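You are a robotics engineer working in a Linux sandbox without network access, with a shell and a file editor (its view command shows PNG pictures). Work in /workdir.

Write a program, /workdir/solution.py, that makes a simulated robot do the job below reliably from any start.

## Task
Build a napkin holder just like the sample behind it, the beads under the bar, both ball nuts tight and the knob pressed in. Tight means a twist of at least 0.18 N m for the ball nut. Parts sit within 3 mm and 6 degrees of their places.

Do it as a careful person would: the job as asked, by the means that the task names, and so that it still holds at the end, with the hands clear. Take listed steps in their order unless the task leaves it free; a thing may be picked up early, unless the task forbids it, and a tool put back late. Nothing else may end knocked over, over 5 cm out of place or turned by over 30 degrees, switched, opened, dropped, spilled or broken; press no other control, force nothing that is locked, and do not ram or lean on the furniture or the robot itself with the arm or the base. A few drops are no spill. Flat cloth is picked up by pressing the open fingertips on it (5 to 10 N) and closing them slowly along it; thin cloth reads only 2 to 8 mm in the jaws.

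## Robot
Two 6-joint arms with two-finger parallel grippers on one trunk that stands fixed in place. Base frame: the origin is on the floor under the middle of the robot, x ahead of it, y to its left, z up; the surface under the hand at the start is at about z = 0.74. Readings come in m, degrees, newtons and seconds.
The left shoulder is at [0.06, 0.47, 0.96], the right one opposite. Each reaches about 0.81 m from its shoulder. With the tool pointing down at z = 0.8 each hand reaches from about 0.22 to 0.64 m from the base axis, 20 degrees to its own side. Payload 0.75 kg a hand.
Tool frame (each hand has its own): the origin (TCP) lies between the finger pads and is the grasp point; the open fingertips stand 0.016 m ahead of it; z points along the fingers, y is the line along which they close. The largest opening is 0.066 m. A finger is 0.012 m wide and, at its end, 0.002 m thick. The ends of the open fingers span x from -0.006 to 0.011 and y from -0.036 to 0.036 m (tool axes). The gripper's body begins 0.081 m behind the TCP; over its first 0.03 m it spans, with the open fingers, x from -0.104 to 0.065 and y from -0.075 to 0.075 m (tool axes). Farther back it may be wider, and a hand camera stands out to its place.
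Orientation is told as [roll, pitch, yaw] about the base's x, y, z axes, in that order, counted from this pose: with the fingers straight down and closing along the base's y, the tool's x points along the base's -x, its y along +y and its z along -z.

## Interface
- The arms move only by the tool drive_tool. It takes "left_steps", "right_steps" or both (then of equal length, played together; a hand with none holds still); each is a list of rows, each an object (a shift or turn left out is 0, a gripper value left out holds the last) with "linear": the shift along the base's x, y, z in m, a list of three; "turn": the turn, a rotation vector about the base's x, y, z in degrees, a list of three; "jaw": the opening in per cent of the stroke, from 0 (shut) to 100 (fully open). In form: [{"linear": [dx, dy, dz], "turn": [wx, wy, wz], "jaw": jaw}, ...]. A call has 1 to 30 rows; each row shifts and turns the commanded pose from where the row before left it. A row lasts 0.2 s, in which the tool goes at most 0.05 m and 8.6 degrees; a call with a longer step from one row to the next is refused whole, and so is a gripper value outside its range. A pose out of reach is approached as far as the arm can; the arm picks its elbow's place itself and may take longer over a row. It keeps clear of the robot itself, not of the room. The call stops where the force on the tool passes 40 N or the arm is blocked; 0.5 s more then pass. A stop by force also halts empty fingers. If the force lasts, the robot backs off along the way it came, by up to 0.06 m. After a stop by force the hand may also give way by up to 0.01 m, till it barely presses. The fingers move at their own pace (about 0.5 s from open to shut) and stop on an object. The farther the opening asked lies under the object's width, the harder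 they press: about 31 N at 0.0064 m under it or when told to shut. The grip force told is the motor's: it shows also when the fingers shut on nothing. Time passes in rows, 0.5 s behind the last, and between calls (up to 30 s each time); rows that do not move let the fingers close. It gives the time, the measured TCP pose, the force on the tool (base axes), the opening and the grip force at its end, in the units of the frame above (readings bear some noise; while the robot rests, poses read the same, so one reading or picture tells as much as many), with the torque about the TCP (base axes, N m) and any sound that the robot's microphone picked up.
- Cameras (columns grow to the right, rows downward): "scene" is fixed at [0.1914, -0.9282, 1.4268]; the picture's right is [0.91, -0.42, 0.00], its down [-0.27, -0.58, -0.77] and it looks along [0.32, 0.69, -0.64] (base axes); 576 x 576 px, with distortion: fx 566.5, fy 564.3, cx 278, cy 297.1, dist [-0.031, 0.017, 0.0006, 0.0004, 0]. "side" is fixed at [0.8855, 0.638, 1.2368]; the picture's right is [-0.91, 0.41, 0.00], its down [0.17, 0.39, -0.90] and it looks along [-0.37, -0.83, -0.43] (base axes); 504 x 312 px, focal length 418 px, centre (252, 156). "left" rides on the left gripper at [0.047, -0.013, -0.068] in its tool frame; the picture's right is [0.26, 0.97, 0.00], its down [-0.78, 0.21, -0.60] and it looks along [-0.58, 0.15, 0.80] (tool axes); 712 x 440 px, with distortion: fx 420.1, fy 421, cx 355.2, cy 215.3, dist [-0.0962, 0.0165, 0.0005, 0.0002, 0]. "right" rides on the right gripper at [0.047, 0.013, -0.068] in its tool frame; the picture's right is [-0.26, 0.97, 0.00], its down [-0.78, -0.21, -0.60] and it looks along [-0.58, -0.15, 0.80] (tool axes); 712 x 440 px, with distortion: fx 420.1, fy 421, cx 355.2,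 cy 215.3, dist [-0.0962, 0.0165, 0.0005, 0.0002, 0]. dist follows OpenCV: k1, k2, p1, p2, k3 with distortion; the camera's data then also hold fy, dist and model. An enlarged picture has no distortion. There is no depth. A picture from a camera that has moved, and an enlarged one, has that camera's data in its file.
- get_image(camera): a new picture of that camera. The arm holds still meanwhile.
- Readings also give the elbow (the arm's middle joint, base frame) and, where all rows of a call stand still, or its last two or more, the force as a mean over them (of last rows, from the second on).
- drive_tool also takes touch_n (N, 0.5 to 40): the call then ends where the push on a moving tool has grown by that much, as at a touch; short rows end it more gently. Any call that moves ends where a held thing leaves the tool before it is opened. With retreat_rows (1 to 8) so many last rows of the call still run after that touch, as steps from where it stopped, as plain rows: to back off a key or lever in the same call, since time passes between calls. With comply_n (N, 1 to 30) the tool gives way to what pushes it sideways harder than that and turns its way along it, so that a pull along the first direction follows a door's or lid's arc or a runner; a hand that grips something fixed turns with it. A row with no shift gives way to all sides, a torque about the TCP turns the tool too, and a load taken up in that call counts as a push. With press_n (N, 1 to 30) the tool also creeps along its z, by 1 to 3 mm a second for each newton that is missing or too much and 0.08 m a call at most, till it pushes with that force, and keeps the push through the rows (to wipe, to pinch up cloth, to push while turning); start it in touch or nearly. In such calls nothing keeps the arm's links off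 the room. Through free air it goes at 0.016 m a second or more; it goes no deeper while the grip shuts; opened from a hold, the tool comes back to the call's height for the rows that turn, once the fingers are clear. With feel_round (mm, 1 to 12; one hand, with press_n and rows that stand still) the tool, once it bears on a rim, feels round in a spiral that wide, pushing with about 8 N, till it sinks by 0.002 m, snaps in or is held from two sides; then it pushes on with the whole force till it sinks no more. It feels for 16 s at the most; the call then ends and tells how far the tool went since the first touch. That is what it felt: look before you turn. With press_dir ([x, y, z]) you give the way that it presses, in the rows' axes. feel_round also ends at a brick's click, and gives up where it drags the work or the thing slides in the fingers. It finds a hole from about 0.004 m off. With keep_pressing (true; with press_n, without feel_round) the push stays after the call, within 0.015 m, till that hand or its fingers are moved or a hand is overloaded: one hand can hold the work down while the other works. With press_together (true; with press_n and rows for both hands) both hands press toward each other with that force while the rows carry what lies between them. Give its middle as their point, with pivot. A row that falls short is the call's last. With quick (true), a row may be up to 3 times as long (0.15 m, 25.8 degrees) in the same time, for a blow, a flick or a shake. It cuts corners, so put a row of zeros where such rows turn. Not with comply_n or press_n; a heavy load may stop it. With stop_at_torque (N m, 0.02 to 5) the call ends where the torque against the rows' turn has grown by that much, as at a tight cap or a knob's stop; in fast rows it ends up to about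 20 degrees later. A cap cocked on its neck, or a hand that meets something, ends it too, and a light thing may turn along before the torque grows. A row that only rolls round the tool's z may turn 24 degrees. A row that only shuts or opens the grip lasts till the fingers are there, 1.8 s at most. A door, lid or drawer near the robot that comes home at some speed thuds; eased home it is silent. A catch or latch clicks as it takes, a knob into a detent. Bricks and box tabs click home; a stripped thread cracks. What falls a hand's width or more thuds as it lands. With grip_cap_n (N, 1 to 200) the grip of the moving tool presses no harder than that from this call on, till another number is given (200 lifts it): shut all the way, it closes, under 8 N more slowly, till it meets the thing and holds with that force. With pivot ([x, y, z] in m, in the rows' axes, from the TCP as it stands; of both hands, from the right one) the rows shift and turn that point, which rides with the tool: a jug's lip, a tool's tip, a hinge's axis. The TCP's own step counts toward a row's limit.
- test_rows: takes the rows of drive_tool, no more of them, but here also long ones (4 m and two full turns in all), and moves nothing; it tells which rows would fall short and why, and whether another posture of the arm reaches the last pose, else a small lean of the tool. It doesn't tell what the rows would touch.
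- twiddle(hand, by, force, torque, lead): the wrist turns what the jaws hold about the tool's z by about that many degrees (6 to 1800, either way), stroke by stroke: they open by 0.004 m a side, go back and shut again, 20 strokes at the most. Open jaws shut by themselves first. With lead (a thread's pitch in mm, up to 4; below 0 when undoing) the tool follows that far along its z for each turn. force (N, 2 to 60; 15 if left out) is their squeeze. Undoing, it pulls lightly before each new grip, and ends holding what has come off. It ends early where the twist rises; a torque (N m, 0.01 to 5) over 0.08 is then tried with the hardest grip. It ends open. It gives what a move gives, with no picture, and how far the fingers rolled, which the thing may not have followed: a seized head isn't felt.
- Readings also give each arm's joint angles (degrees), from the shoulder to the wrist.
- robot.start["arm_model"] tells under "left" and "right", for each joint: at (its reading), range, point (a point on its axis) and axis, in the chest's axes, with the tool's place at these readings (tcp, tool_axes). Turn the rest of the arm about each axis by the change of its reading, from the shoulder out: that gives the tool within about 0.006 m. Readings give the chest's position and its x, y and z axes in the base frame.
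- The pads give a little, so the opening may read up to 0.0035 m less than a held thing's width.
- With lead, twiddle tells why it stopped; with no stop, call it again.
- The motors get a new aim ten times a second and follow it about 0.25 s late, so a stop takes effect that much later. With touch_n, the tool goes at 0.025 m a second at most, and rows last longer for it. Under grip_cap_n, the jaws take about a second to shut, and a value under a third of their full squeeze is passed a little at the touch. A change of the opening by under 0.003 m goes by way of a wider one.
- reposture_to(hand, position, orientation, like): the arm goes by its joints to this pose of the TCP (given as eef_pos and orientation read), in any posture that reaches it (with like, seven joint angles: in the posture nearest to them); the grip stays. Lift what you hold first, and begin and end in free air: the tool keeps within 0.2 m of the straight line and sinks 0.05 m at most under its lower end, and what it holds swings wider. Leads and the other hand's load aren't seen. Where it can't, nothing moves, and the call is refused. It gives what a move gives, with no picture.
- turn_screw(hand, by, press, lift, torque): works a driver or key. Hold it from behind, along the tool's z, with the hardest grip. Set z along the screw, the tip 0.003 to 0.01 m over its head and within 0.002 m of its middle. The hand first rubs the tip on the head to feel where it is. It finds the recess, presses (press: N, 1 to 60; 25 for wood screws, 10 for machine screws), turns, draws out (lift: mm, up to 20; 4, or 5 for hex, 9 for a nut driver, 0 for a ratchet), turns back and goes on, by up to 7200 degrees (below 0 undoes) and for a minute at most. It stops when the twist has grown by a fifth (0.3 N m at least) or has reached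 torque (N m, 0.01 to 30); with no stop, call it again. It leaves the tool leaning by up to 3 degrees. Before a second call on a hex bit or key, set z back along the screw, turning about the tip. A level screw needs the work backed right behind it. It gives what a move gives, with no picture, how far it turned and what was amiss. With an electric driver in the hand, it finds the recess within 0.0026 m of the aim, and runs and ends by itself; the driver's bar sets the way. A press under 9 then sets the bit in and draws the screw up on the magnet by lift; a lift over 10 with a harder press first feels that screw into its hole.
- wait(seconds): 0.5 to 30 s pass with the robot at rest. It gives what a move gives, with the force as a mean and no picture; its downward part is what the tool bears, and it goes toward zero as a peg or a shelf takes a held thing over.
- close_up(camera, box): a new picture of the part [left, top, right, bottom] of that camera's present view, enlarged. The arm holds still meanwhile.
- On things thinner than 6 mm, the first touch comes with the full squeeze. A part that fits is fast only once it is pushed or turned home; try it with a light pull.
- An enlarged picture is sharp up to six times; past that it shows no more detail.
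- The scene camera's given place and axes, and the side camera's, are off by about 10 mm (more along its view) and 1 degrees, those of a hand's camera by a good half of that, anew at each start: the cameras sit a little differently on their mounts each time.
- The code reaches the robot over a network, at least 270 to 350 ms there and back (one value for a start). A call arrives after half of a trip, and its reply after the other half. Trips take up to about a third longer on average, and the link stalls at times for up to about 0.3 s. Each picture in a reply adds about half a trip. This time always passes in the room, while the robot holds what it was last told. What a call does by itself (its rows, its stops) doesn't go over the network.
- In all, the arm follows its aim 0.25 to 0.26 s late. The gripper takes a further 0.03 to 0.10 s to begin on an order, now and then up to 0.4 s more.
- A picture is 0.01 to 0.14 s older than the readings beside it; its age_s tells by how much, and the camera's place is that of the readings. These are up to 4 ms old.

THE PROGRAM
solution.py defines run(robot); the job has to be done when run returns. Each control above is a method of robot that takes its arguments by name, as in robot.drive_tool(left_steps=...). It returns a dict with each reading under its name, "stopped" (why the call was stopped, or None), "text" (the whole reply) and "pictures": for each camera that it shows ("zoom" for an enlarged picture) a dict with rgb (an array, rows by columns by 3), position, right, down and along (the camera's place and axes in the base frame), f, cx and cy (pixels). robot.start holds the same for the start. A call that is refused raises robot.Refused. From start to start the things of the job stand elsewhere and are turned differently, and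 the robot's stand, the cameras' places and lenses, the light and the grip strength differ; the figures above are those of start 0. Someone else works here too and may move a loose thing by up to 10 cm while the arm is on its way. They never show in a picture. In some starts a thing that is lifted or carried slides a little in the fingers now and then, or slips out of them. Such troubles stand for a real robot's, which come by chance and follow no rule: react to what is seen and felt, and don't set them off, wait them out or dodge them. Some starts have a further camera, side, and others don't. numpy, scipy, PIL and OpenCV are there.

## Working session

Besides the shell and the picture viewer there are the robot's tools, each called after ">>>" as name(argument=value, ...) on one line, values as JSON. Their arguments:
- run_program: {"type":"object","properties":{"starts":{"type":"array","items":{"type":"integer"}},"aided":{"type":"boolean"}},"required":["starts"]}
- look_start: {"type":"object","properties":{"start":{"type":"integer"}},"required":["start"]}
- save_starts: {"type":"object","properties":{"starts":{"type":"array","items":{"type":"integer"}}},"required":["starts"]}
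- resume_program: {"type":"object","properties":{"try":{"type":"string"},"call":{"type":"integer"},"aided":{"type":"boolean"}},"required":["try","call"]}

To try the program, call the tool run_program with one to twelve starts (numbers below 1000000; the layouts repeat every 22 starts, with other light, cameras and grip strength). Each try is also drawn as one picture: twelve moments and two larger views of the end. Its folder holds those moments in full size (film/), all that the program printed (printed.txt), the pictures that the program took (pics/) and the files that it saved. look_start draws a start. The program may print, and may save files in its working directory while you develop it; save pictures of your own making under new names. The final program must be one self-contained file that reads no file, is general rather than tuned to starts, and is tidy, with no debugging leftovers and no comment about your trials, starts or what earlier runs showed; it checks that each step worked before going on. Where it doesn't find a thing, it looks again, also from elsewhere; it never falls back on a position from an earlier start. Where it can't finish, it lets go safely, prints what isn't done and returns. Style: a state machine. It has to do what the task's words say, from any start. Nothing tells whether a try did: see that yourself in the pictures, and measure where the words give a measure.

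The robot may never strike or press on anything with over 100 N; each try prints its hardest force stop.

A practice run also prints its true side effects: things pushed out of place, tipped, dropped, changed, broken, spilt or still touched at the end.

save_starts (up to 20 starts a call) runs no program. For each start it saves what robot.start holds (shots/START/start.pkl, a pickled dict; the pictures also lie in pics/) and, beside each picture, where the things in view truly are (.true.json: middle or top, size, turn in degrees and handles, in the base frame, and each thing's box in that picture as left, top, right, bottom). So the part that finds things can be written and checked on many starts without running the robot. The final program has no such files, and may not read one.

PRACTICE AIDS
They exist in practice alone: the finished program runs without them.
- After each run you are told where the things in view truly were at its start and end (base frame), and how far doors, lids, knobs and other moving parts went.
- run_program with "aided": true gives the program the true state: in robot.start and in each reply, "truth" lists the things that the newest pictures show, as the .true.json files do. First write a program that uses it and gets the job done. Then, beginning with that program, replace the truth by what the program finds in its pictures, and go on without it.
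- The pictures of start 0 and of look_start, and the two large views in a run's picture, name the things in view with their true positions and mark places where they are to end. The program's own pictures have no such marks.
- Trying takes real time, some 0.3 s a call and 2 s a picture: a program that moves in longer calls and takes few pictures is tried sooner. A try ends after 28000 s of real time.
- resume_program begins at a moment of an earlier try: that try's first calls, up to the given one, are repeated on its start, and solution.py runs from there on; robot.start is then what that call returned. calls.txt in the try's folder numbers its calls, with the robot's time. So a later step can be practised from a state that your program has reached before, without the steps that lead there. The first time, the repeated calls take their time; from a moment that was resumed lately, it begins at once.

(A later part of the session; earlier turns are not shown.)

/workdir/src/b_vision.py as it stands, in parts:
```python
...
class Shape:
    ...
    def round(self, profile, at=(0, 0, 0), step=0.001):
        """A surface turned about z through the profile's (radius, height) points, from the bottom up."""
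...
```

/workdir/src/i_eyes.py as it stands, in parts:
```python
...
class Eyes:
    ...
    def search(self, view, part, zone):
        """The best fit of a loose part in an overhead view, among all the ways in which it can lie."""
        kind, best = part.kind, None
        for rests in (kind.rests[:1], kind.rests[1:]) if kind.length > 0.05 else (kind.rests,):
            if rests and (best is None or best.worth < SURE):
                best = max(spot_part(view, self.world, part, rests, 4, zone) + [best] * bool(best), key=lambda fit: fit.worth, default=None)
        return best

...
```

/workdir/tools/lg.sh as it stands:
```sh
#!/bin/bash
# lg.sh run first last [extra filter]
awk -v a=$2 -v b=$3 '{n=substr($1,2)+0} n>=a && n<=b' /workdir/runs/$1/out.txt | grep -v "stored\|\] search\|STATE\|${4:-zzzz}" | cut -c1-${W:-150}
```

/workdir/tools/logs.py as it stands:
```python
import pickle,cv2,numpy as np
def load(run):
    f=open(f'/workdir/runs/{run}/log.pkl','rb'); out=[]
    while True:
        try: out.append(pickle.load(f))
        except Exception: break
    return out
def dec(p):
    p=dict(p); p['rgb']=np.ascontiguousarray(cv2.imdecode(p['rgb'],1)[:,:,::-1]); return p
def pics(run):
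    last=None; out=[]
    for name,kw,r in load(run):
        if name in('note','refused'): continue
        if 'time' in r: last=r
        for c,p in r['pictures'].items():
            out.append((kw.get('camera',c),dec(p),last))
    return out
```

```bash
cd /workdir; cat src/i_eyes.py
```

```text
# ---------------------------------------------------------------- looking

WORK = vec(0.17, -0.78, TABLE_Z), vec(0.85, 0.5, TRAY_Z)     # where the arms can get at things
SURE, LIKELY = 0.8, 0.5                                      # the worth of a fit beyond doubt, and of one worth a closer look


class Eyes:
    """Takes the pictures and keeps the belief and the world in step with them."""

    def __init__(self, robot, belief, world):
        self.robot, self.belief, self.world = robot, belief, world
        self.told_scene = camera_pose(robot.start["pictures"]["scene"])
        belief.reset("scene", np.zeros(6), np.r_[0.01, 0.01, 0.015, vec(1, 1, 1) * DEG])
        self.refuted = []

    def scene_camera(self, error):
        return nudged(self.told_scene, error)

    def scene_views(self, corners=None):
        """The scene camera's picture, followed by enlargements that cover the table between two corners."""
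        views = [View(self.robot.get_image(camera="scene")["pictures"]["scene"])]
        self.align(views)
        if corners is not None:
            x, y = np.meshgrid(*(np.arange(corners[0][i], corners[1][i], 0.02) for i in (0, 1)))
            for box in tiles(views[0], views[0].project(np.c_[x.ravel(), y.ravel(), np.full(x.size, TRAY_Z)])):
                views.append(View(self.robot.close_up(camera="scene", box=box)["pictures"]["zoom"]))
                views[-1].T = views[0].T @ inv(self.told_scene) @ views[-1].T
        return views

    def align(self, views):
        """Give the scene camera's views the pose that it is now believed to have."""
        change = self.scene_camera(self.belief["scene"]) @ inv(views[0].T)
        for view in views:
            view.T = change @ view.T

    def sighting(self, fixture, assumed, camera, names):
        """The pose at which the fixture appears to a camera that is assumed to stand at a given pose."""
        return (lambda *values: assumed @ inv(camera(*values[:-1])) @ level_pose(values[-1], fixture.level)), names + [fixture.name]

    def find_fixture(self, fixture, views, camera, names, corners=WORK):
        """Search the views for a fixture, whatever was known of its place; tells whether it was found."""
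        taken = [other for other in self.world.fixtures if other is not fixture and other.found]
        fit = spot_fixture(views, fixture, self.world.dressed(fixture), corners, taken)
        if fit:
            self.belief.reset(fixture.name, vec(*fit.T[:2, 3], yaw_of(fit.T)), vec(0.05, 0.05, 0.2))
            seen, noise = fit.measurement()
            self.belief.update(*self.sighting(fixture, views[0].T, camera, names), seen, noise + spread(0.0005, 0.1))
        return fit is not None

    def confirm(self, fixture, views):
        """Tells whether the scene camera's views show a fixture where it is believed to stand."""
        function, names = self.sighting(fixture, views[0].T, self.scene_camera, ["scene"])
        flat = overhead(views, *around(fixture.T[:3, 3], 0.23), 0.0015)
        fit = locate(flat, self.world.dressed(fixture), fixture.T, spread((0.004, 0.004, 0.003), (0.5, 0.5, 1.5)),
                     self.world.screens(flat, fixture.T, 0.2, fixture, *(part for part in self.world.parts if part.seat)))
        log("confirm", fixture.name, "%.2f/%d" % (fit.support, fit.count), difference(fit.T, fixture.T) * U6)  #dbg
        if fit.support < 0.55:
            return False
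        self.belief.loosen(fixture.name, vec(0.001, 0.001, 0.5 * DEG))
        seen, noise = fit.measurement()
        return self.belief.update(function, names, seen, noise + spread(0.001, 0.2), 60) < 60

    def base_drawn(self, T, rod):
        """The base has been drawn to about T by a rod, and may have turned about that more or less than foreseen."""
        self.belief.reset("base", vec(*T[:2, 3], yaw_of(T)), vec(0.003, 0.003, 0.01))
        swivel = np.r_[np.cross(UP, -T[:3, :3] @ RODS[rod])[:2], 1] * 6 * DEG
        self.belief.covariance[np.ix_(*[self.belief.slots["base"]] * 2)] += np.outer(swivel, swivel)

    def hand_view(self, arm, picture=None):
        picture = picture or self.robot.get_image(camera=arm.hand)["pictures"][arm.hand]
        arm.q = arm.agreed(arm.q, camera_pose(picture) @ inv(arm.told_mount), 0.5)
        view = View(picture)
        view.T = arm.mount
        view.blind = cv2.dilate(view.covered(finger_solids(arm.width), SAME).astype(np.uint8), np.ones((7, 7), np.uint8)) > 0
        view.T = arm.T @ arm.mount
        return view

    def learn_mount(self, arm, picture=None):
        """Tell from the outline of the fingers how the camera sits on the hand; tells whether they were made out."""
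        view = View(picture or self.robot.get_image(camera=arm.hand)["pictures"][arm.hand])
        assumed = view.T = arm.mount
        fit = locate(view, [(finger_edges(arm.width), SAME)], SAME, spread(0.007, 0.6, assumed[:3, 3], SAME))
        log("mount", arm.hand, fit.support, fit.count)  #dbg
        if fit.support > 0.5:
            seen, noise = fit.measurement()
            self.belief.update(lambda error: assumed @ inv(nudged(arm.told_mount, error)), arm.names[2:], seen,
                               noise + spread(0.0004, 0.25))
        return fit.support > 0.5

    def look(self, arm):
        """Take a picture with the hand's camera and learn from the fixtures in it.

        view.marks lists those that were made out, view.missed those that should have been and were not."""
        view = self.hand_view(arm)
        camera = arm.camera_function(arm.q)
        report = []  #dbg
        for fixture in self.world.fixtures[:3]:
            self.belief.loosen(fixture.name, fixture.loose)
            function, names = self.sighting(fixture, view.T, camera, arm.names)
            T, doubt = self.belief.predict(function, names)
            screens = self.world.screens(view, T, 0.2, fixture)
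            if len(contour(view, fixture.members, T, screens)[0]) < 70:
                continue
            floor = spread(0.0002, 0.04, view.T[:3, 3], T)
            doubt = doubt * 2 + floor * 4
            fit = locate(view, fixture.members, T, doubt, screens, np.trace(doubt[:3, :3]) > 0.003 ** 2)
            if fit.support < 0.7:
                shifted_fit = locate(view, fixture.members, T, doubt + spread((0.012, 0.012, 1e-4), (0.01, 0.01, 5)), screens)
                if shifted_fit.support > max(fit.support + 0.12, 0.65) and shifted_fit.count > 100:
                    fit = shifted_fit
                    self.belief.loosen(fixture.name, vec(0.02, 0.02, 0.15))
                    report.append("shifted")  #dbg
            seen, noise = fit.measurement()
            surprise = -1  #dbg
            if fit.support > 0.55:
                surprise = self.belief.update(function, names, seen, noise + floor, 30)
                if surprise > 30 and fit.support > 0.7:
                    self.belief.loosen(fixture.name, vec(0.005, 0.005, 0.05))
                    surprise = self.belief.update(function, names, seen, noise + floor, 60)
                    report.append("loosened")  #dbg
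                if surprise < 60:
                    view.marks.append(fixture)
                view.T = arm.T @ arm.mount
            if fixture not in view.marks and fit.count > 120:
                view.missed.append(fixture)
            report.append("%s %.2f/%d/%.0f" % (fixture.name, fit.support, fit.count, surprise))  #dbg
        log("look", arm.hand, *report)  #dbg
        note_view(self, arm, view)  #dbg
        return view

    def check_hold(self, view, arm):
        """Measure how the held part sits in the fingers; tells whether it could be made out."""
        part = arm.held
        pad = apply(arm.T, TIP - mm(0, 0, 3))
        fits = []
        for shift, turn in ((0.001, 2.0), (0.004, 9.0)):
            axes = np.kron(np.eye(2), arm.T[:3, :3])
            turns_by = 0.02 if part.kind is NUT else (0.7, turn, 0.7)
            doubt = carried(axes @ spread((shift, 0.0004, shift), turns_by) @ axes.T, pad, part.T[:3, 3])
            fits.append(locate(view, part.members, part.T, doubt, (), shift > 0.002))
            if fits[0].support > 0.8:
                break
        fit = fits[-1] if fits[-1].support > fits[0].support + 0.08 else fits[0]
        log("hold", part.kind.name, [(round(f.support, 2), f.count) for f in fits], difference(inv(arm.T) @ fit.T, part.local) * U6)  #dbg
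        if fit.support > 0.5:
            part.move(fit.T, arm=arm)
        note_part(part)  #dbg
        return fit.support > 0.5

    def inspect(self, view, seat, least=LIKELY):
        """Measure how high the part stands in a seat; tells whether it is there."""
        part = seat.part
        T = pose(seat.T[:3, 3] + UP * (part.T - seat.T)[2, 3], part.T[:3, :3])
        tilt = 2.5 if part.kind.length > 0.06 else 1.0
        doubt = spread((0.0005, 0.0005, 0.003), (tilt, tilt, 0.7), T[:3, 3] - UP * part.kind.depth, T)
        fit = match_part(view, self.world, part, T, doubt)
        log("inspect", part.kind.name, "%.2f %.2f/%d" % (fit.worth, fit.support, fit.count), difference(fit.T, pose(seat.T[:3, 3], T[:3, :3])) * U6)  #dbg
        if fit.worth > least:
            part.move(fit.T, seat)
        note_part(part)  #dbg
        return fit.worth > least

    def follow_nut(self, arm, seat):
        """Find the nut that the hand works on, which also tells where its rod has got to; tells whether it is there."""
        view, nut = self.hand_view(arm), seat.part
        fit = locate(view, nut.members, nut.T, spread((0.004, 0.004, 0.003), 0.1))
        log("nut", "%.2f/%d" % (fit.support, fit.count), (fit.T - seat.T)[:3, 3] * 1e3, "in hand", apply(inv(arm.T), fit.T[:3, 3]) * 1e3)  #dbg
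        note_view(self, arm, view)  #dbg
        if fit.support > 0.62:
            self.base_drawn(shifted(seat.fixture.T, (fit.T - seat.T)[:3, 3]), int(seat.local[0, 3] > 0))
            nut.move(fit.T, seat)
        note_part(nut)  #dbg
        return fit.support > 0.62

    def search(self, view, part, zone):
        """The best fit of a loose part in an overhead view, among all the ways in which it can lie."""
        kind, best = part.kind, None
        for rests in (kind.rests[:1], kind.rests[1:]) if kind.length > 0.05 else (kind.rests,):
            if rests and (best is None or best.worth < SURE):
                best = max(spot_part(view, self.world, part, rests, 4, zone) + [best] * bool(best), key=lambda fit: fit.worth, default=None)
        return best

    def refind(self, view, part, reach):
        """Find a part in a hand's picture, within reach of where it was thought to be; tells whether it is there."""
        T, world = part.T, self.world
        fit = match_part(view, world, part, T, spread((0.002, 0.002, 0.0005), (0.7, 0.7, 1) if part.seat else (1.5, 1.5, 2)))
        log("refind", part.kind.name, "%.2f %.2f/%d" % (fit.worth, fit.support, fit.count), difference(fit.T, T) * U6)  #dbg
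        seated = part.seat is not None and fit.worth > LIKELY
        if not seated and (fit.worth < SURE or part.kind.length > 0.1):
            flat = overhead([view], *around(T[:3, 3], reach + part.kind.length / 2 + 0.01), 0.001)
            rough = self.search(flat, part, lambda points: np.linalg.norm((points - T[:3, 3])[:, :2], axis=1) < reach)
            if rough:
                turned = pose(UP * nearest_rest(part.kind, rough.T)[0][2, 3], rough.T[:3, :3])
                other = identify(view, world, Relief(world.things(part)), part, view.project(rough.T[:3, 3]), turned)
                log("  other", "%.2f %.2f %.2f/%d" % (rough.worth, other.worth, other.support, other.count), difference(other.T, T) * U6)  #dbg
                fit = other if other.worth > fit.worth + 0.02 else fit
        found = fit.worth > LIKELY and fit.count > 30
        if found:
            part.move(fit.T, part.seat if seated else None)
        note_part(part)  #dbg
        return found

    def find_parts(self, views, parts, margin, corners=WORK):
        """Make sure of these parts, and look for the missing ones in the rack and up to margin outside the fixtures' outline."""
        world = self.world
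        flat = overhead(views, *corners, 0.001)
        for part in [part for part in parts if part.local is not None]:
            if match_part(flat, world, part, part.T, spread((0.003, 0.003, 0.001), (0.7, 0.7, 2))).worth < 0.8 * LIKELY:
                log("gone", part.kind.name, part.T[:3, 3])  #dbg
                part.lose()
        self.find_stored(flat, parts)
        for part in sorted(parts, key=lambda part: -part.kind.length):
            def zone(points):
                allowed = world.beyond(points) < margin
                for kind, place in self.refuted:
                    allowed &= kind is not part.kind or np.linalg.norm((points - place)[:, :2], axis=1) > 0.015
                return allowed
            if part.local is None:
                fit = self.search(flat, part, zone)
                log("search", part.kind.name, fit and (round(fit.worth, 2), fit.T[:3, 3] * 1e3, fit.T[2, :3]))  #dbg
                if fit and fit.worth > (0.72 if part.kind.tint in (PALE, DARK) else LIKELY):
                    part.move(fit.T)

    def find_seated(self, view, parts, seats):
        """Look for missing parts in these seats."""
        for seat, part in itertools.product(seats, parts):
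            if not seat.part and part.local is None and part.kind is seat.kind:
                part.move(seat.T, seat)
                if not self.inspect(view, seat, 0.62):
                    part.move(None)

    def find_stored(self, view, parts):
        for seat in self.world.stores:
            kinds = SPINDLES if seat.kind in SPINDLES else [seat.kind]
            missing = [part for part in parts if part.local is None and part.kind in kinds]
            if missing and not seat.part:
                fits = {part.kind: match_part(view, self.world, part, seat.T, spread(0.001, 0.5), False) for part in missing}
                fit = next(iter(fits.values()))
                if fit.support > 0.62 and fit.count > 20:
                    light, _, yellow = np.median(view.hues()[within(view, fit.pixels)], 0)
                    wood = np.median(view.hues()[::5, ::5, 2][~view.blind[::5, ::5]])
                    kind = seat.kind if len(kinds) == 1 else SPINDLES[int(light + 3 * (yellow - wood) > -0.25)]
                    log("stored", kind.name, "%.2f %.2f" % (fit.support, light + 3 * (yellow - wood)))  #dbg
                    for part in [part for part in missing if part.kind is kind][:1]:
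                        part.move(seat.T, seat)
```

```bash
cd /workdir; cat src/h_finding.py | head -110; cat exp/empty.py; sed -n 1,146p src/dev_log.py | grep -n "^def \|^class " 
```

```text
# ---------------------------------------------------------------- finding things in pictures

JITTER = [mm(0, 0, 0), mm(4, 0, 0), mm(-4, 0, 0), mm(0, 4, 0), mm(0, -4, 0)]


def around(point, distance):
    """The corners of the square of table that reaches that far from the point."""
    return vec(point[0] - distance, point[1] - distance, TABLE_Z), vec(point[0] + distance, point[1] + distance, TRAY_Z)


def tiles(view, pixels):
    """Boxes, each a third of the view across, that between them cover these pixels."""
    size = vec(view.width, view.height) // 3
    last = vec(view.width, view.height) - size
    pixels = pixels[view.shows(pixels)]
    corners = np.array(list(itertools.product(*(np.linspace(0, end, 33).round() for end in last))))
    low, high = corners + 10 * (corners > 0), corners + size - 10 * (corners < last)
    inside = ((pixels > low[:, None]) & (pixels < high[:, None])).all(2)
    left, weight, boxes = inside.any(0), 1 / inside.sum(0).clip(1) ** 2, []
    while left.any():
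        best = (inside[:, left] @ weight[left]).argmax()
        left &= ~inside[best]
        boxes.append([int(edge) for edge in (*corners[best], *(corners[best] + size))])
    return boxes


def share(view, tint, size):
    """For each pixel, how much of the square of that many pixels around it has the tint."""
    return cv2.blur(view.tinted(tint).astype(np.float32), (size, size))


def within(view, pixels):
    """What the view shows inside the outline of these pixels."""
    mask = np.zeros(view.blind.shape, np.uint8)
    if len(pixels) > 2:
        cv2.fillConvexPoly(mask, cv2.convexHull(np.round(pixels).astype(np.int32)), 1)
    return cv2.erode(mask, np.ones((3, 3), np.uint8)) > view.blind


def spot_fixture(views, fixture, members, corners, taken):
    """The best fit of a fixture between two corners that lies on none of the fixtures taken, or None."""
    coarse = overhead(views, corners[0] - mm(150, 150, 0), corners[1] + mm(150, 150, 0), 0.003)
    if fixture.tint is TEAL:
        gate = share(coarse, TEAL, 25) > 0.02
    else:
        gate = share(coarse, fixture.tint, 35) > 0.35
    for other in taken:
        gate &= ~coarse.covered(other.members[0][0].solids, other.T)
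    poses = [pose((0, 0, fixture.level), R) for R in turns(4, 180)]
    fits = []
    for _, pixel, index in sweep(coarse, members, poses, gate, 5):
        T = pose(coarse.on_level(pixel, fixture.level)[0], poses[index][:3, :3])
        if all(norm((T - fit.T)[:2, 3]) > 0.02 for fit in fits):
            fine = overhead(views, *around(T[:3, 3], 0.23), 0.0015)
            both = [locate(fine, members, T @ pose(R=R), spread((0.005, 0.005, 0.004), (0.7, 0.7, 2))) for R in HALF_TURNS[:2]]
            fits.append(max(both, key=lambda fit: fit.merit))
            if fits[-1].support > 0.8:
                break
    return max((fit for fit in fits if fit.support > 0.6 and fit.count > 100), key=lambda fit: fit.merit, default=None)


def match_part(view, world, part, T, doubt, wide=True):
    """Fit a part near T; the fit's worth joins how well its edges and its colour agree."""
    fit = locate(view, part.members, T, doubt, world.screens(view, T, part.kind.length / 2 + 0.01, part), wide)
    inside = within(view, fit.pixels)
    colour = view.tinted(part.kind.tint)[inside].sum() / (inside.sum() + 1)
    fit.worth = fit.support * min(1.0, 0.4 + colour) * min(1.0, 0.5 + fit.count / 50) - 0.008 * fit.cost
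    return fit


def identify(view, world, relief, part, pixel, turned):
    """The best fit of a loose part whose middle is seen near the pixel, turned about as the pose turned tells."""
    kind, guesses, fits = part.kind, [], []
    for level, shift in itertools.product((TABLE_Z, TRAY_Z), JITTER):
        T = relief.lay(kind, pose(view.on_level(pixel, level + turned[2, 3])[0] + shift, turned[:3, :3]))
        T = pose(view.on_level(pixel, T[2, 3])[0], T[:3, :3])
        if all(abs(T[2, 3] - other[2, 3]) > 0.003 or norm(difference(T, other)[3:]) > 5 * DEG for other in guesses):
            guesses.append(T)
    for T in guesses:
        tilt = 0.3 if np.abs(T[2, :3]).max() > 0.9999 else 4
        fit = match_part(view, world, part, T, spread((0.003, 0.003, 0.001), (tilt, tilt, 2 if kind.length > 0.05 else 8)),
                         kind.length > 0.1)
        rest = min((abs(relief.lay(kind, shifted(fit.T, shift / 2))[2, 3] - fit.T[2, 3]) for shift in JITTER))
        fit.worth -= min(0.3, 20 * max(rest - 0.003, 0))
        fits.append(fit)
    return max(fits, key=lambda fit: fit.worth)


def spot_part(view, world, part, rests, most, zone):
    """The fits of a loose part in an overhead view, the best first: away from all known parts, and where zone is true."""
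    kind = part.kind
    solids = [(thing, apply(thing.T @ M, corners)) for thing in world.things(part) for shape, M in thing.members
              for corners in shape.solids]
    known = view.covered([c for thing, c in solids if isinstance(thing, Part) or c[:, 2].max() > TABLE_Z + 0.035], SAME)
    free = view.tinted(kind.tint) & (cv2.dilate(known.astype(np.uint8), np.ones((5, 5), np.uint8)) == 0)
    gate = cv2.dilate((cv2.blur(free.astype(np.float32), (5, 5)) > 0.6).astype(np.uint8), np.ones((11, 11), np.uint8)) > known
    v, u = np.mgrid[4:view.height:8, 4:view.width:8]
    gate &= np.kron(zone(view.on_level(np.c_[u.ravel(), v.ravel()], TABLE_Z + 0.01)).reshape(u.shape), np.ones((8, 8), bool))
    poses = kind.resting(rests)
    places = sweep(view, part.members, [shifted(T, UP * (TABLE_Z + 0.008)) for T in poses], gate, most)
    relief = Relief(world.things(part)) if places else None
    fits = [identify(view, world, relief, part, pixel, poses[index]) for _, pixel, index in places]
    for fit in fits:
        inside = within(view, fit.pixels)
        fit.worth -= known[inside].sum() / (inside.sum() + 1) / 2
    return sorted(fits, key=lambda fit: -fit.worth)

10:class Recorder:
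56:def log(*a):
62:def note_view(eyes, arm, view):
68:def note_part(part):
73:def record(robot):
79:def log_reply(arm, reply):
85:def note_state(job, state):
101:def load_state(job, path):
125:def start_number():
129:def dev_start(job):
135:def truth(*names):
141:def said(reply):
145:def dev_offset(part):
```

```bash
cd /workdir; W=190 tools/lg.sh 019_start21 44 69 "settle\|look\| left .*w \| right .*w " | head -40; echo; head -5 runs/019_start21/out.txt | cut -c1-200
```

```text
[45] hold bead [(0.97, 74)] [ 0.25 -0.13  0.09 -0.07 -2.25  0.04]
[47] hold bead [(0.95, 76)] [-0.02 -0.08  0.26 -0.01  0.17  0.01]
[50] sink [-0.2   0.15 -3.64] [0.7 1.2 1.7] 0.0
[52] in [-0.77 -0.37 -0.19 -0.28 -0.37 -0.65] [ 1.8 -1.5  4.2]
[55] inspect bead 0.86 0.87/95 [-0.4  -0.37  0.2  -0.5   0.02 -0.01]
[55] CHECK bead 0.2
[55] MOVE bead left 0.5/5.2 False [0.31 0.2  0.76] [0.29 0.06 0.76]
[55] go right [ 0.26 -0.57  1.05] room 29 5 1
[57] go left [0.31 0.2  0.81] room 30 1 1
[59] refind bead 0.93 0.93/116 [-1.43 -0.67  0.31 -0.81 -0.8   0.04]
[64] down [ 1.78 -2.65 -0.48 -0.4  -0.18 -0.05] [-0.1 -0.3  2. ]
[65] grip 16.9 26.8 [ 2.04 -2.83 -0.72 -0.54 -0.32 -0.05] [ 1.  -0.7  1.3]
[66] go left [0.29 0.05 0.77] room 30 2 1
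[68] hold bead [(0.94, 81)] [ 0.69 -0.31 -1.48  0.27  3.4  -0.08]
[68] TROUBLE the bead cannot be put there as it is held
[68] go left [ 0.33 -0.01  0.97] room 38 1 1

[0] STATE survey t=0 cpu=0
[0] mount left 0.893 306
[0] go left [0.26 0.57 1.05] room 195 1 1
[1] mount right 0.957 333
[1] go right [ 0.26 -0.57  1.05] room 197 1 1
```

```bash
cd /workdir; W=200 tools/lg.sh 019_start21 57 84 "zzz" | head -60; sed -n 79,146p src/dev_log.py
```

```text
[57] go left [0.31 0.2  0.81] room 30 1 1
[59] look left
[59] refind bead 0.93 0.93/116 [-1.43 -0.67  0.31 -0.81 -0.8   0.04]
[62]   settle 2 [ 0.29  0.8  -0.3 ] [-0.05 -0.13 -0.1 ]
[64] down [ 1.78 -2.65 -0.48 -0.4  -0.18 -0.05] [-0.1 -0.3  2. ]
[65] grip 16.9 26.8 [ 2.04 -2.83 -0.72 -0.54 -0.32 -0.05] [ 1.  -0.7  1.3]
[66] go left [0.29 0.05 0.77] room 30 2 1
[68] look left
[68] hold bead [(0.94, 81)] [ 0.69 -0.31 -1.48  0.27  3.4  -0.08]
[68] TROUBLE the bead cannot be put there as it is held
[68] go left [ 0.33 -0.01  0.97] room 38 1 1
[70] look left base 0.96/315/0 rack 0.85/102/6
[70] MOVE bead left 0.0/7.4 False [ 0.33 -0.01  0.96] [0.35 0.02 0.77]
[70] go left [0.35 0.01 0.78] room 16 1 2
[72] look left
[72] hold bead [(0.96, 81)] [ 0.45 -0.01 -0.35  0.04  1.09 -0.01]
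[73]   settle 0 [ 0.64  1.35 -0.03] [0.3  0.04 0.29]
[74] down [-0.68  0.16  0.59 -0.29  0.   -0.35] [ 0.2 -1.6  1. ]
[76] MOVE bead right 0.1/0.7 True [0.35 0.02 0.76] [ 0.51 -0.12  0.77]
[76] go left [0.26 0.57 1.05] room 32 4 1
[77] go right [0.35 0.01 0.81] room 27 1 1
[79] look right
[79] refind bead 0.81 0.91/107 [ 9.55 -1.03 -0.02 -1.37  0.74  0.04]
def log_reply(arm, reply):
    extra = {k: v for k, v in reply.items() if k not in ("text", "pictures", "truth", "stopped", "time", "stops so far") and not k.startswith(("left", "right", "chest"))}
    if reply["stopped"] or extra:
        log("  !", arm.hand, reply["stopped"], extra, arm.force, "w %.1f" % (arm.width * 1e3))


def note_state(job, state):
    log("STATE", state.__name__, "t=%.0f cpu=%.0f" % (_LOG.get("t", 0), _time.process_time()))
    w = job.world
    if not w.parts:
        return
    every = w.stores + _LOG.setdefault("seats", w.seats)
    def grasp(p):
        return p.grasp and next((i for i, g in enumerate(p.kind.grasps) if g is p.grasp), None)
    snap = dict(state=state.__name__, belief=(job.belief.mean, job.belief.covariance, job.belief.slots), outline=w.outline,
                scene=job.eyes.told_scene,
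                arms=[{k: v for k, v in vars(a).items() if k in ("aim", "planned", "axis", "q", "width", "told_mount", "kinematics_state")} | {"kin": vars(a.kinematics)} for a in job.arms],
                parts=[(p.local, every.index(p.seat) if p.seat else None, job.arms.index(p.arm) if p.arm else None, grasp(p)) for p in w.parts],
                done=[s.done for s in every], seat=every.index(job.seat) if job.seat else None, arm=job.arms.index(job.arm) if job.arm else None)
    _pickle.dump(snap, open("snap_%04d_%s.pkl" % (_LOG["robot"].count, state.__name__), "wb"))


def load_state(job, path):
    snap = _pickle.load(open(path, "rb"))
    w = job.world
    job.belief.mean, job.belief.covariance, job.belief.slots = snap["belief"]
    w.lay_out([DARK_SPINDLE, PALE_SPINDLE, PALE_SPINDLE, DARK_SPINDLE] * 2)
    w.outline = snap["outline"]
    every = w.stores + _LOG.setdefault("seats", w.seats)
    for a, d in zip(job.arms, snap["arms"]):
        vars(a.kinematics).update(d.pop("kin"))
        vars(a).update(d)
    for p, (local, seat, arm, g) in zip(w.parts, snap["parts"]):
        p.local, p.seat, p.arm = local, None if seat is None else every[seat], None if arm is None else job.arms[arm]
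        p.grasp = None if g is None else p.kind.grasps[g]
        if p.seat:
            p.seat.part = p
        if p.arm:
            p.arm.held = p
    for s, d in zip(every, snap["done"]):
        s.done = d
    job.seat = None if snap["seat"] is None else every[snap["seat"]]
    job.arm = None if snap["arm"] is None else job.arms[snap["arm"]]
    return getattr(job, snap["state"])


def start_number():
    return int(_os.getcwd().split("start")[-1].split("_")[0])


def dev_start(job):
    if RESUME:
        return load_state(job, "/workdir/runs/%s/snap_%04d_%s.pkl" % RESUME)
    return job.survey


def truth(*names):
    t = _LOG["reply"].get("truth") or []
    t = t.get("things", []) if isinstance(t, dict) else t
    return [{k: v for k, v in x.items() if k not in ("size", "box", "foot_top_z")} for x in t if any(n in x["name"] for n in names)]


def said(reply):
    return [l for l in reply["text"].split("\n") if not l.startswith(("left_", "right_", "chest", "time")) and "joints allow" not in l]


def dev_offset(part):
    return np.zeros(3)
```

```bash
cd /workdir; F="settle\|look\|\] go"; echo == 6@116; W=160 tools/lg.sh 019_start6 106 128 "$F"; echo == 11@205-237; W=160 tools/lg.sh 019_start11 160 242 "$F\|hold" | cut -c1-120 | head -60
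```

```text
== 6@116
[108] sink [-0.97  0.64 -2.97] [-0.8 -0.1  1.5] 0.0
[109] sink [-1.3   1.53 -5.87] [ 1.7 -1.6  1.3] 2.5
[113] in [-0.99  3.5   0.9   0.89  0.06  0.59] [-3.6  4.9  8.4]
[116] inspect bead 0.80 0.83/106 [-0.22  1.25  1.52  0.27 -0.05 -0.02]
[116] CHECK bead 1.5
[116] TROUBLE the bead cannot be pressed
== 11@205-237
[165] sink [-1.9  -0.5   0.83] [ 0.1 -0.5  7.5] 0.0
[172] sink [ 1.24 -0.8   1.1 ] [-0.1 -0.3  7.1] 0.0
[179] sink [0.71 2.31 1.42] [-0.1 -1.5  6. ] 0.0
[180] sink [1.98 3.38 0.83] [-1.3 -1.2  9. ] 0.0
[186] sink [ 0.08 -1.57  0.62] [-0.5 -0.9  6.3] 0.0
[193] sink [1.92 0.85 1.27] [-1.2 -1.8  5.5] 0.0
[194] sink [3.24 1.69 0.71] [-1.4 -2.4  9.4] 0.0
[203] sink [-2.25  1.21  0.93] [ 0.  -0.4  7.3] 0.0
[205] TROUBLE the bead does not go in
[207] MOVE bead right 0.0/4.9 False [ 0.33 -0.16  1.02] [ 0.47 -0.27  0.76]
[214] down [ 0.77 -0.89  1.04 -0.02 -0.4  -0.01] [-4.  -1.8 13. ]
[216] MOVE bead right 0.0/0.5 True [ 0.47 -0.27  0.76] [ 0.5  -0.14  0.77]
[219] refind bead 0.92 0.92/119 [ 1.25 -1.04  0.02 -1.06 -0.49  0.06]
[223] down [ 0.85  1.37  0.72  0.31 -0.44 -0.04] [ 0.2 -0.3  1.5]
[224] grip 17.4 23.3 [-0.24  1.24 -0.59  0.3  -0.15 -0.16] [-0.5 -0.9  3.3]
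[230] sink [-0.23 -0.35 -4.49] [0.9 0.3 1.8] 0.0
[234] in [ 0.1  -0.49  0.83  0.23  0.76  0.18] [-2.3 -2.   8.1]
[237] inspect bead 0.80 0.85/108 [-0.76 -0.26  2.24 -2.56 -0.39 -0.  ]
[237] CHECK bead 2.2
[237] TROUBLE the bead cannot be pressed
```

```bash
cd /workdir; W=170 tools/lg.sh 019_start11 158 206 "zzz" | grep -v "\] go" | head -50; python3 tools/t_z.py 019_start11 45 5 4 161 168 182 189 2>&1 | tail -1
```

```text
[158] sink [0.93 0.05 1.68] [-0.1 -0.7  6.5] 0.0
[162] look right
[162] hold bead [(0.96, 73)] [ 0.05  0.01 -0.05  0.02  0.09 -0.01]
[164]   settle 2 [0.47 0.01 1.39] [ 0.16 -0.2  -0.15]
[165] sink [-1.9  -0.5   0.83] [ 0.1 -0.5  7.5] 0.0
[169] look right
[169] hold bead [(0.96, 73)] [-0.06 -0.01  0.07  0.02 -0.05 -0.01]
[171]   settle 2 [ 0.18 -0.41 -0.08] [-0.12  0.08 -0.3 ]
[172] sink [ 1.24 -0.8   1.1 ] [-0.1 -0.3  7.1] 0.0
[176] look right
[176] hold bead [(0.96, 73)] [-0.01 -0.    0.03  0.    0.05 -0.  ]
[178]   settle 2 [-0.62 -0.31  0.1 ] [ 0.12  0.15 -0.27]
[179] sink [0.71 2.31 1.42] [-0.1 -1.5  6. ] 0.0
[180] sink [1.98 3.38 0.83] [-1.3 -1.2  9. ] 0.0
[185] look right
[185] hold bead [(0.94, 73)] [-0.09 -0.01  0.05 -0.04  1.74  0.01]
[185]   settle 0 [ 0.17  0.04 -0.03] [ 1.22 -1.4   0.16]
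[186] sink [ 0.08 -1.57  0.62] [-0.5 -0.9  6.3] 0.0
[190] look right
[190] hold bead [(0.95, 73)] [-0.05 -0.01  0.06  0.06 -0.06 -0.03]
[192]   settle 2 [ 0.28 -0.05  0.59] [ 0.01 -0.1  -0.47]
[193] sink [1.92 0.85 1.27] [-1.2 -1.8  5.5] 0.0
[194] sink [3.24 1.69 0.71] [-1.4 -2.4  9.4] 0.0
[199] look right
[199] hold bead [(0.94, 73)] [-0.07 -0.02  0.09  0.08  0.44 -0.04]
[202]   settle 3 [ 0.33 -0.36 -0.58] [ 0.04  0.08 -0.1 ]
[203] sink [-2.25  1.21  0.93] [ 0.  -0.4  7.3] 0.0
[205] TROUBLE the bead does not go in
ValueError: max() iterable argument is empty
```

```bash
cd /workdir; W=170 tools/lg.sh 019_start11 125 158 "zzz" | head -24; cat tools/t_z.py | head -40; ls runs/019_start11/pics | sed -n 40,70p | tr '\n' ' '
```

```text
[127] look right base 0.99/81/12
[127] hold bead [(0.97, 74)] [-0.03 -0.02  0.07  0.11  1.3  -0.04]
[127]   settle 0 [-0.2   0.23  2.51] [ 1.33 -1.26 -0.4 ]
[128] sink [1.03 0.95 0.97] [-1.9 -0.7  5. ] 0.0
[129] sink [1.87 1.48 0.83] [ 2.1 -1.2  8.8] 2.5
[133] look right base 1.00/69/7
[133] hold bead [(0.96, 73)] [ 0.   -0.06 -0.03  0.02  1.21 -0.02]
[137]   settle 4 [0.71 0.12 1.27] [-0.01 -0.09  0.07]
[138] sink [-0.55 -0.21  1.59] [ 0.  -0.2  4.4] 0.0
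[139] sink [0.09 0.02 0.49] [-1.2 -1.3  7.5] 0.0
[143] look right
[143] hold bead [(0.97, 73)] [-0.06 -0.01  0.07  0.07  0.   -0.03]
[145]   settle 2 [ 0.16 -0.01  0.68] [ 0.17 -0.07 -0.21]
[146] sink [-0.7   0.71  1.07] [-0.7 -1.2  6.7] 0.0
[150] look right base 0.44/72/-1
[150] hold bead [(0.97, 73)] [ 0.06  0.   -0.07  0.    0.21 -0.  ]
[150]   settle 0 [0.43 0.18 1.18] [ 0.36 -0.3  -0.12]
[151] sink [-0.04 -0.76  0.98] [-0.2 -0.7  7.6] 0.0
[155] look right
[155] hold bead [(0.96, 73)] [-0.06 -0.01  0.06  0.06  0.1  -0.03]
[157]   settle 2 [0.19 0.04 0.74] [ 0.13 -0.07  0.09]
[158] sink [0.93 0.05 1.68] [-0.1 -0.7  6.5] 0.0
# t_z.py run half_px scale cols call...: crops about the noted part, raw beside overlay
from lib import *
run=sys.argv[1]; half=int(sys.argv[2]); sc=int(sys.argv[3]); cols=int(sys.argv[4]); calls=list(map(int,sys.argv[5:])); L=load(run); n=0; ims=[]; cur=None; items=[]
KIND={k.name:k for k in (BEAD,COLLAR,BAR,RAIL,DARK_SPINDLE,PALE_SPINDLE,PLATE,NUT,KNOB)}
MEM={'base':BASE_MEMBERS,'rack':RACK_MEMBERS,'tray':TRAY_MEMBERS}
for name,kw,r in L:
    if name not in('note','refused','start'):
        n+=1; cur=None
        if n in calls and r.get('pictures'): cur=dict(v=View(dec(list(r['pictures'].values())[0])),n=n,fix=[],part=None); items.append(cur)
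    elif name=='note' and cur:
        if kw=='view': cur['v'].T=r[1]; cur['fix']=r[4]; cur['tool']=r[2]
        if kw=='part': cur['part']=r
for c in items:
    v=c['v']; raw=draw(v,[(KIND['bead'].shape,SAME)],pose((0,0,9)),sc=sc); im=raw.copy()
    for nm,T in c['fix']:
        if nm in MEM: draw(v,MEM[nm],T,im=im,sc=sc,col=(0,200,0))
    p=apply(c['tool'],TIP)
    if c['part']: draw(v,[(KIND[c['part'][0]].shape,SAME)],c['part'][1],im=im,sc=sc,col=(0,0,255)); p=c['part'][1][:3,3]
    u=np.clip(v.project(p)[0],half,(v.width-half,v.height-half)).astype(int)*sc; h=half*sc
    for i in (raw,im)[:1+(not os.environ.get('RAW'))]:
        ims.append(i[u[1]-h:u[1]+h,u[0]-h:u[0]+h].copy()); cv2.putText(ims[-1],str(c['n']),(3,14),0,.5,(0,255,255),1)
cv2.imwrite('/workdir/view/out.png',mont(ims,cols))
035_zoom.png 036_zoom.json 036_zoom.png 037_zoom.json 037_zoom.png 038_zoom.json 038_zoom.png 040_zoom.json 040_zoom.png 041_zoom.json 041_zoom.png 044_right.json 044_right.png 056_right.json 056_right.png 065_right.json 065_right.png 075_right.json 075_right.png 083_right.json 083_right.png 092_right.json 092_right.png 094_right.json 094_right.png 1000_zoom.json 1000_zoom.png 1002_right.json 1002_right.png 1004_right.json 1004_right.png 
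```

```bash
cd /workdir; python3 tools/t_z.py 019_start11 220 1 2 127 150 2>&1 | tail -1
```

```text
(no output)
```

View /workdir/view/out.png

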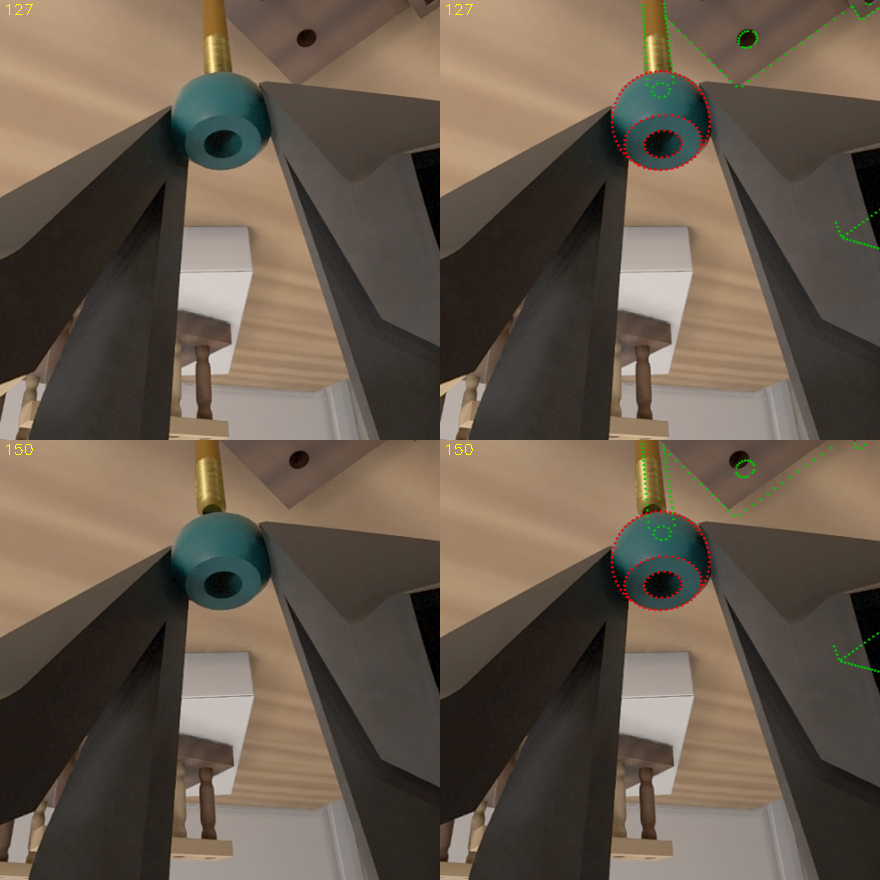

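```bash
cd /workdir; F="settle\|look\|hold"; for a in "16 316 327" "1 356 367" "11 322 333" "11 428 438" "11 476 486" "20 374 384"; do set -- $a; echo == $a; W=130 tools/lg.sh 019_start$1 $2 $3 "$F" | tail -6; done
```

```text
== 16 316 327
[317] refind pale spindle 0.94 0.94/131 [-0.13 -0.16  0.12  0.27  0.18  0.  ]
[322] down [ 0.04  1.14 -0.5   0.27 -0.05  0.36] [-0.3 -1.3  2.4]
[323] grip 11.3 32.6 [ 0.43  0.95 -0.63  0.16 -0.1   0.45] [-0.5 -0.9  2.6]
[324] go left [ 0.42 -0.09  0.83] room 32 6 5
[326] TROUBLE the left hand cannot get there
[326] go left [ 0.36 -0.03  0.97] room 30 4 1
== 1 356 367
[361] sink [-4.99 15.91  0.01] [ 3.7 -6.  -0.5] 0.0
[362] sink [-4.88 15.76 -0.03] [ 5.6 -9.2  2. ] 2.5
[363] sink [-5.01 15.93 -0.35] [ 5.5 -8.8  3.2] 5.0
[364] sink [-5.61 16.85 -0.17] [-0.2 -0.3  2.9] 7.5
[366] TROUBLE the left hand cannot get there
[366] go left [ 0.27 -0.02  0.98] room 22 3 1
== 11 322 333
[323] refind dark spindle 0.79 0.80/120 [ 0.97  0.19 -0.14  0.11  0.04 -0.01]
[328] down [ 0.02  0.48 -0.43  0.02 -0.18 -0.09] [ 0.6 -1.   1.7]
[329] grip 11.6 22.8 [-0.31  0.36 -1.11 -0.   -0.11 -0.01] [-0.7  0.   3.1]
[330] go left [ 0.36 -0.05  0.83] room 28 5 4
[332] TROUBLE the left hand cannot get there
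[332] go left [ 0.33 -0.02  1.  ] room 35 5 1
== 11 428 438
[433] down [-0.82 -0.01  0.24  0.01  0.46 -0.07] [ 0.7 -0.5  0.8]
[434] grip 11.4 23.5 [-0.05  0.21  0.41 -0.02  0.29  0.19] [0.1 0.5 1.1]
[435] go left [ 0.32 -0.14  0.82] room 31 6 5
[437] TROUBLE the left hand cannot get there
[437] go left [ 0.33 -0.02  1.  ] room 17 4 1
== 11 476 486
[478] refind pale spindle 0.85 0.85/141 [ 0.34  0.16 -0.02  0.16 -0.23 -0.01]
[481] down [ 0.1  -0.03  0.49  0.13  0.36 -0.15] [ 0.2 -0.3  1.3]
[482] grip 11.5 23.4 [0.86 0.5  0.47 0.1  0.08 0.07] [ 1.  -0.9  2.3]
[483] go left [ 0.33 -0.12  0.83] room 27 6 5
[485] TROUBLE the left hand cannot get there
[485] go left [ 0.32 -0.02  1.  ] room 35 5 1
== 20 374 384
[377] refind dark spindle 0.88 0.89/123 [ 0.56  0.43 -0.14 -0.12 -0.08 -0.01]
[379] down [-0.79  0.14 -0.29  0.21 -0.01 -0.27] [ 1.4 -0.5  1.2]
[380] grip 11.5 27.0 [-0.9  -0.05 -1.01 -0.    0.14 -0.26] [ 0.4 -0.3  5.7]
[381] go right [ 0.55 -0.13  0.82] room 37 4 2
[383] TROUBLE the right hand cannot get there
[383] go right [ 0.41 -0.24  1.03] room 20 1 1
```

```bash
cd /workdir/tools; cat > t_q.py <<'E'
from lib import *
import sys
for run,call in [a.split('@') for a in sys.argv[1:]]:
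    L=load('019_start'+run if '_' not in run else run); n=0
    for name,kw,r in L:
        if name not in('note','refused','start'):
            n+=1
            if n==int(call)-1: print(run,call,name,{k:np.round(v,2).tolist() for k,v in r.items() if k.endswith(('joint angles','orientation'))})
E
python3 t_q.py 16@326 11@332 11@437 11@485 20@383 6@691; cd ..; for a in "16 326" "11 332" "11 437" "11 485" "20 383"; do set -- $a;  tools/lg.sh 019_start$1 $2 $2 "go\|TROU" | head -2; done; sed -n '/^class Kinematics/,$p' src/a_geometry.py
```

```text
16 326 drive_tool {'left_orientation': [0.8, -25.6, -73.9], 'left_joint angles': [55.6, 55.5, 0.0, 45.3, 8.6, 54.9, -21.6], 'right_orientation': [-1.2, -2.4, -92.7], 'right_joint angles': [-26.7, -27.8, 0.0, 117.7, -2.6, 90.2, 65.9]}
11 332 drive_tool {'left_orientation': [-2.3, -13.2, -83.3], 'left_joint angles': [57.5, 50.0, 0.0, 51.7, 8.4, 67.6, -28.6], 'right_orientation': [1.7, 2.5, -93.9], 'right_joint angles': [-28.5, -25.7, 0.0, 116.9, 3.1, 88.2, 65.3]}
11 437 drive_tool {'left_orientation': [-1.6, -25.4, -50.6], 'left_joint angles': [68.5, 55.6, 0.0, 48.3, -7.7, 51.6, 21.0], 'right_orientation': [1.4, 2.3, -93.3], 'right_joint angles': [-27.7, -25.8, 0.0, 116.8, 2.7, 88.7, 65.5]}
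11 485 drive_tool {'left_orientation': [-0.5, -30.4, -108.6], 'left_joint angles': [57.8, 57.7, 0.0, 40.3, 26.1, 64.6, -58.7], 'right_orientation': [1.7, 2.0, -93.7], 'right_joint angles': [-27.7, -26.3, 0.0, 117.5, 2.6, 88.1, 65.9]}
20 383 drive_tool {'left_orientation': [-0.8, 2.2, 90.0], 'left_joint angles': [-28.6, -26.2, 0.0, 116.7, 2.4, 89.9, 61.4], 'right_orientation': [0.4, -11.5, 35.9], 'right_joint angles': [34.5, 50.4, 0.0, 54.1, 0.7, 64.0, -1.8]}
6 691 drive_tool {'left_orientation': [-0.9, -4.3, 90.9], 'left_joint angles': [-25.4, -26.7, 0.0, 117.4, -3.5, 86.7, 65.5], 'right_orientation': [-1.5, -7.0, -140.5], 'right_joint angles': [56.0, 59.0, 0.0, 29.7, 3.4, 97.5, -163.1]}
[326] look left base 0.97/211/0
[326] hold pale spindle [(0.72, 111), (0.92, 102)] [-1.27  0.15  0.6  -0.26 -7.18  0.1 ]
[332] look left base 0.91/286/1
[332] hold dark spindle [(0.53, 87), (0.86, 69)] [ -2.56   0.02  -0.31   0.49 -10.63  -0.01]
[437] look left shifted base 0.96/111/1
[437] hold dark spindle [(0.34, 128), (0.91, 101)] [ -1.39   0.03   0.38   0.78 -10.    -0.25]
[485] look left base 0.88/90/5
[485] hold pale spindle [(0.59, 124), (0.69, 117)] [-2.5  -0.22  1.69  0.8  -7.96 -0.3 ]
[383] look right
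[383] hold dark spindle [(0.23, 96), (0.89, 67)] [ -0.41  -0.01   0.17   0.57 -11.64  -0.  ]
class Kinematics:
    """Waist, shoulder, elbow and a spherical wrist; angles in radians, counted alike for both arms."""

    def __init__(self, model, chest):
        points = np.array(model["point"], float)
        at = np.array(model["at"], float) * DEG
        self.shoulder = np.round(points[1] + chest, 3)
        upper = points[3] - points[1]
        self.upper = norm(upper)
        self.crank = math.atan2(norm(upper[:2]), upper[2]) - at[1]
        self.fore = norm(points[5] - points[3])
        self.hand = norm(np.array(model["tcp"]) - points[5])
        side = math.copysign(1, model["axis"][0][2])
        self.signs = vec(side, 1, 1, side, 1, side)
        limits = np.array(model["range"], float)[[0, 1, 3, 4, 5, 6]] * DEG
        self.low, self.high = limits[:, 0], limits[:, 1]

    def from_reading(self, angles):
        return np.array(angles, float)[[0, 1, 3, 4, 5, 6]] * DEG * self.signs

    def chain(self, q):
        """The tool's pose, and a point on each joint's axis with that axis."""
        waist = rot_z(q[0])
        elbow = self.shoulder + waist @ rot_y(q[1] + self.crank) @ UP * self.upper
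        fore = waist @ rot_y(q[1] + q[2])
        wrist = elbow + fore[:, 2] * self.fore
        rolled = fore @ rot_z(q[3])
        R = rolled @ rot_y(q[4]) @ rot_z(q[5])
        points = np.array([self.shoulder, self.shoulder, elbow, wrist, wrist, wrist])
        axes = np.array([UP, waist[:, 1], waist[:, 1], fore[:, 2], rolled[:, 1], R[:, 2]])
        return pose(wrist + R[:, 2] * self.hand, R), points, axes

    def forward(self, q):
        return self.chain(q)[0]

    def jacobian(self, q):
        T, points, axes = self.chain(q)
        return np.vstack([np.cross(axes, T[:3, 3] - points).T, axes.T])

    def inverse(self, T):
        """Joint angles with the elbow up and the wrist bent down, for a pose or a stack of them; nan beyond the arm's length."""
        d = T[..., :3, 3] - T[..., :3, 2] * self.hand - self.shoulder
        span = np.linalg.norm(d, axis=-1)
        span = np.where((span > 0.05) & (span < self.upper + self.fore), span, np.nan)
        at_shoulder = np.arccos((self.upper ** 2 + span ** 2 - self.fore ** 2) / (2 * self.upper * span))
        at_elbow = np.arccos((self.upper ** 2 + self.fore ** 2 - span ** 2) / (2 * self.upper * self.fore))
        q0 = np.arctan2(d[..., 1], d[..., 0])
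        q1 = np.arctan2(np.hypot(d[..., 0], d[..., 1]), d[..., 2]) - at_shoulder - self.crank
        q2 = math.pi - at_elbow + self.crank
        c0, s0, c, s = (f(a)[..., None] for a in (q0, q1 + q2) for f in (np.cos, np.sin))
        outward, y = c0 * T[..., 0, :3] + s0 * T[..., 1, :3], c0 * T[..., 1, :3] - s0 * T[..., 0, :3]
        x, z = c * outward - s * T[..., 2, :3], s * outward + c * T[..., 2, :3]
        return np.stack([q0, q1, q2, np.arctan2(y[..., 2], x[..., 2]), np.arccos(np.clip(z[..., 2], -1, 1)),
                         np.arctan2(z[..., 1], -z[..., 0])], -1)
```

```bash
cd /workdir; python3 - <<'E'
import re,glob,numpy as np
for kind in ('spindle','plate','rail','bar','bead','collar','knob'):
  rows=[]
  for f in sorted(glob.glob('runs/019_start*/out.txt')):
    grip=False
    for l in open(f):
        if '] grip' in l: grip=True
        m=re.search(r'\[(\d+)\] hold (.*?) \[\(.*\)\] \[(.*)\]',l)
        if m and grip:
            grip=False
            if kind in m.group(2):
                v=np.array(m.group(3).split(),float); rows.append((f[14:16].strip('/'),v[4]))
  d={}
  for s,v in rows: d.setdefault(s,[]).append(int(round(v)))
  print(kind,d)
E
```

```text
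spindle {'1': [-10, -7, -6, -5, -4, -4, 1, -5, -10], '11': [-7, -11, -7, -1, -10, -10, -4, -8, -2, 1, 1], '13': [-7, -10, -6, -4, -5, -6, 0, -9, 1, 0, 0], '16': [-6, -9, -9, -1, -4, -1, -7, -13, 0, 2], '18': [-13, -2, -8, -7, -8, 0, -9, 0], '20': [-14, -2, -18, -8, -14, -12], '21': [-5, -11, -14, -2, -1, 1, -4, 1], '6': [0, 4, -9, -7, -9, -1, -7, -8, -7]}
plate {'1': [0], '11': [1], '13': [0], '16': [-1, -2], '18': [2, 0], '21': [0, -1], '6': [0]}
rail {'11': [0, 0, 0], '13': [0, 1], '16': [0, 0, -1, 0], '18': [0, 0], '21': [0, 0], '6': [0, 0]}
bar {'1': [0], '11': [1], '13': [1], '16': [1], '18': [0], '20': [0], '21': [0], '6': [0]}
bead {'1': [3, 2, 1], '11': [0, 1, 2, -1], '13': [0, 0, 1], '16': [-1, 2, 1], '18': [0, 2, 1], '20': [0, -1], '21': [-2, 3, 0], '6': [0, 2]}
collar {'11': [0, 0, -3], '13': [1, 0, 0], '16': [1, 1], '18': [0, -1, 0], '21': [2, 1], '6': [1, 0, -1, 0]}
knob {'13': [-7], '16': [-3]}
```

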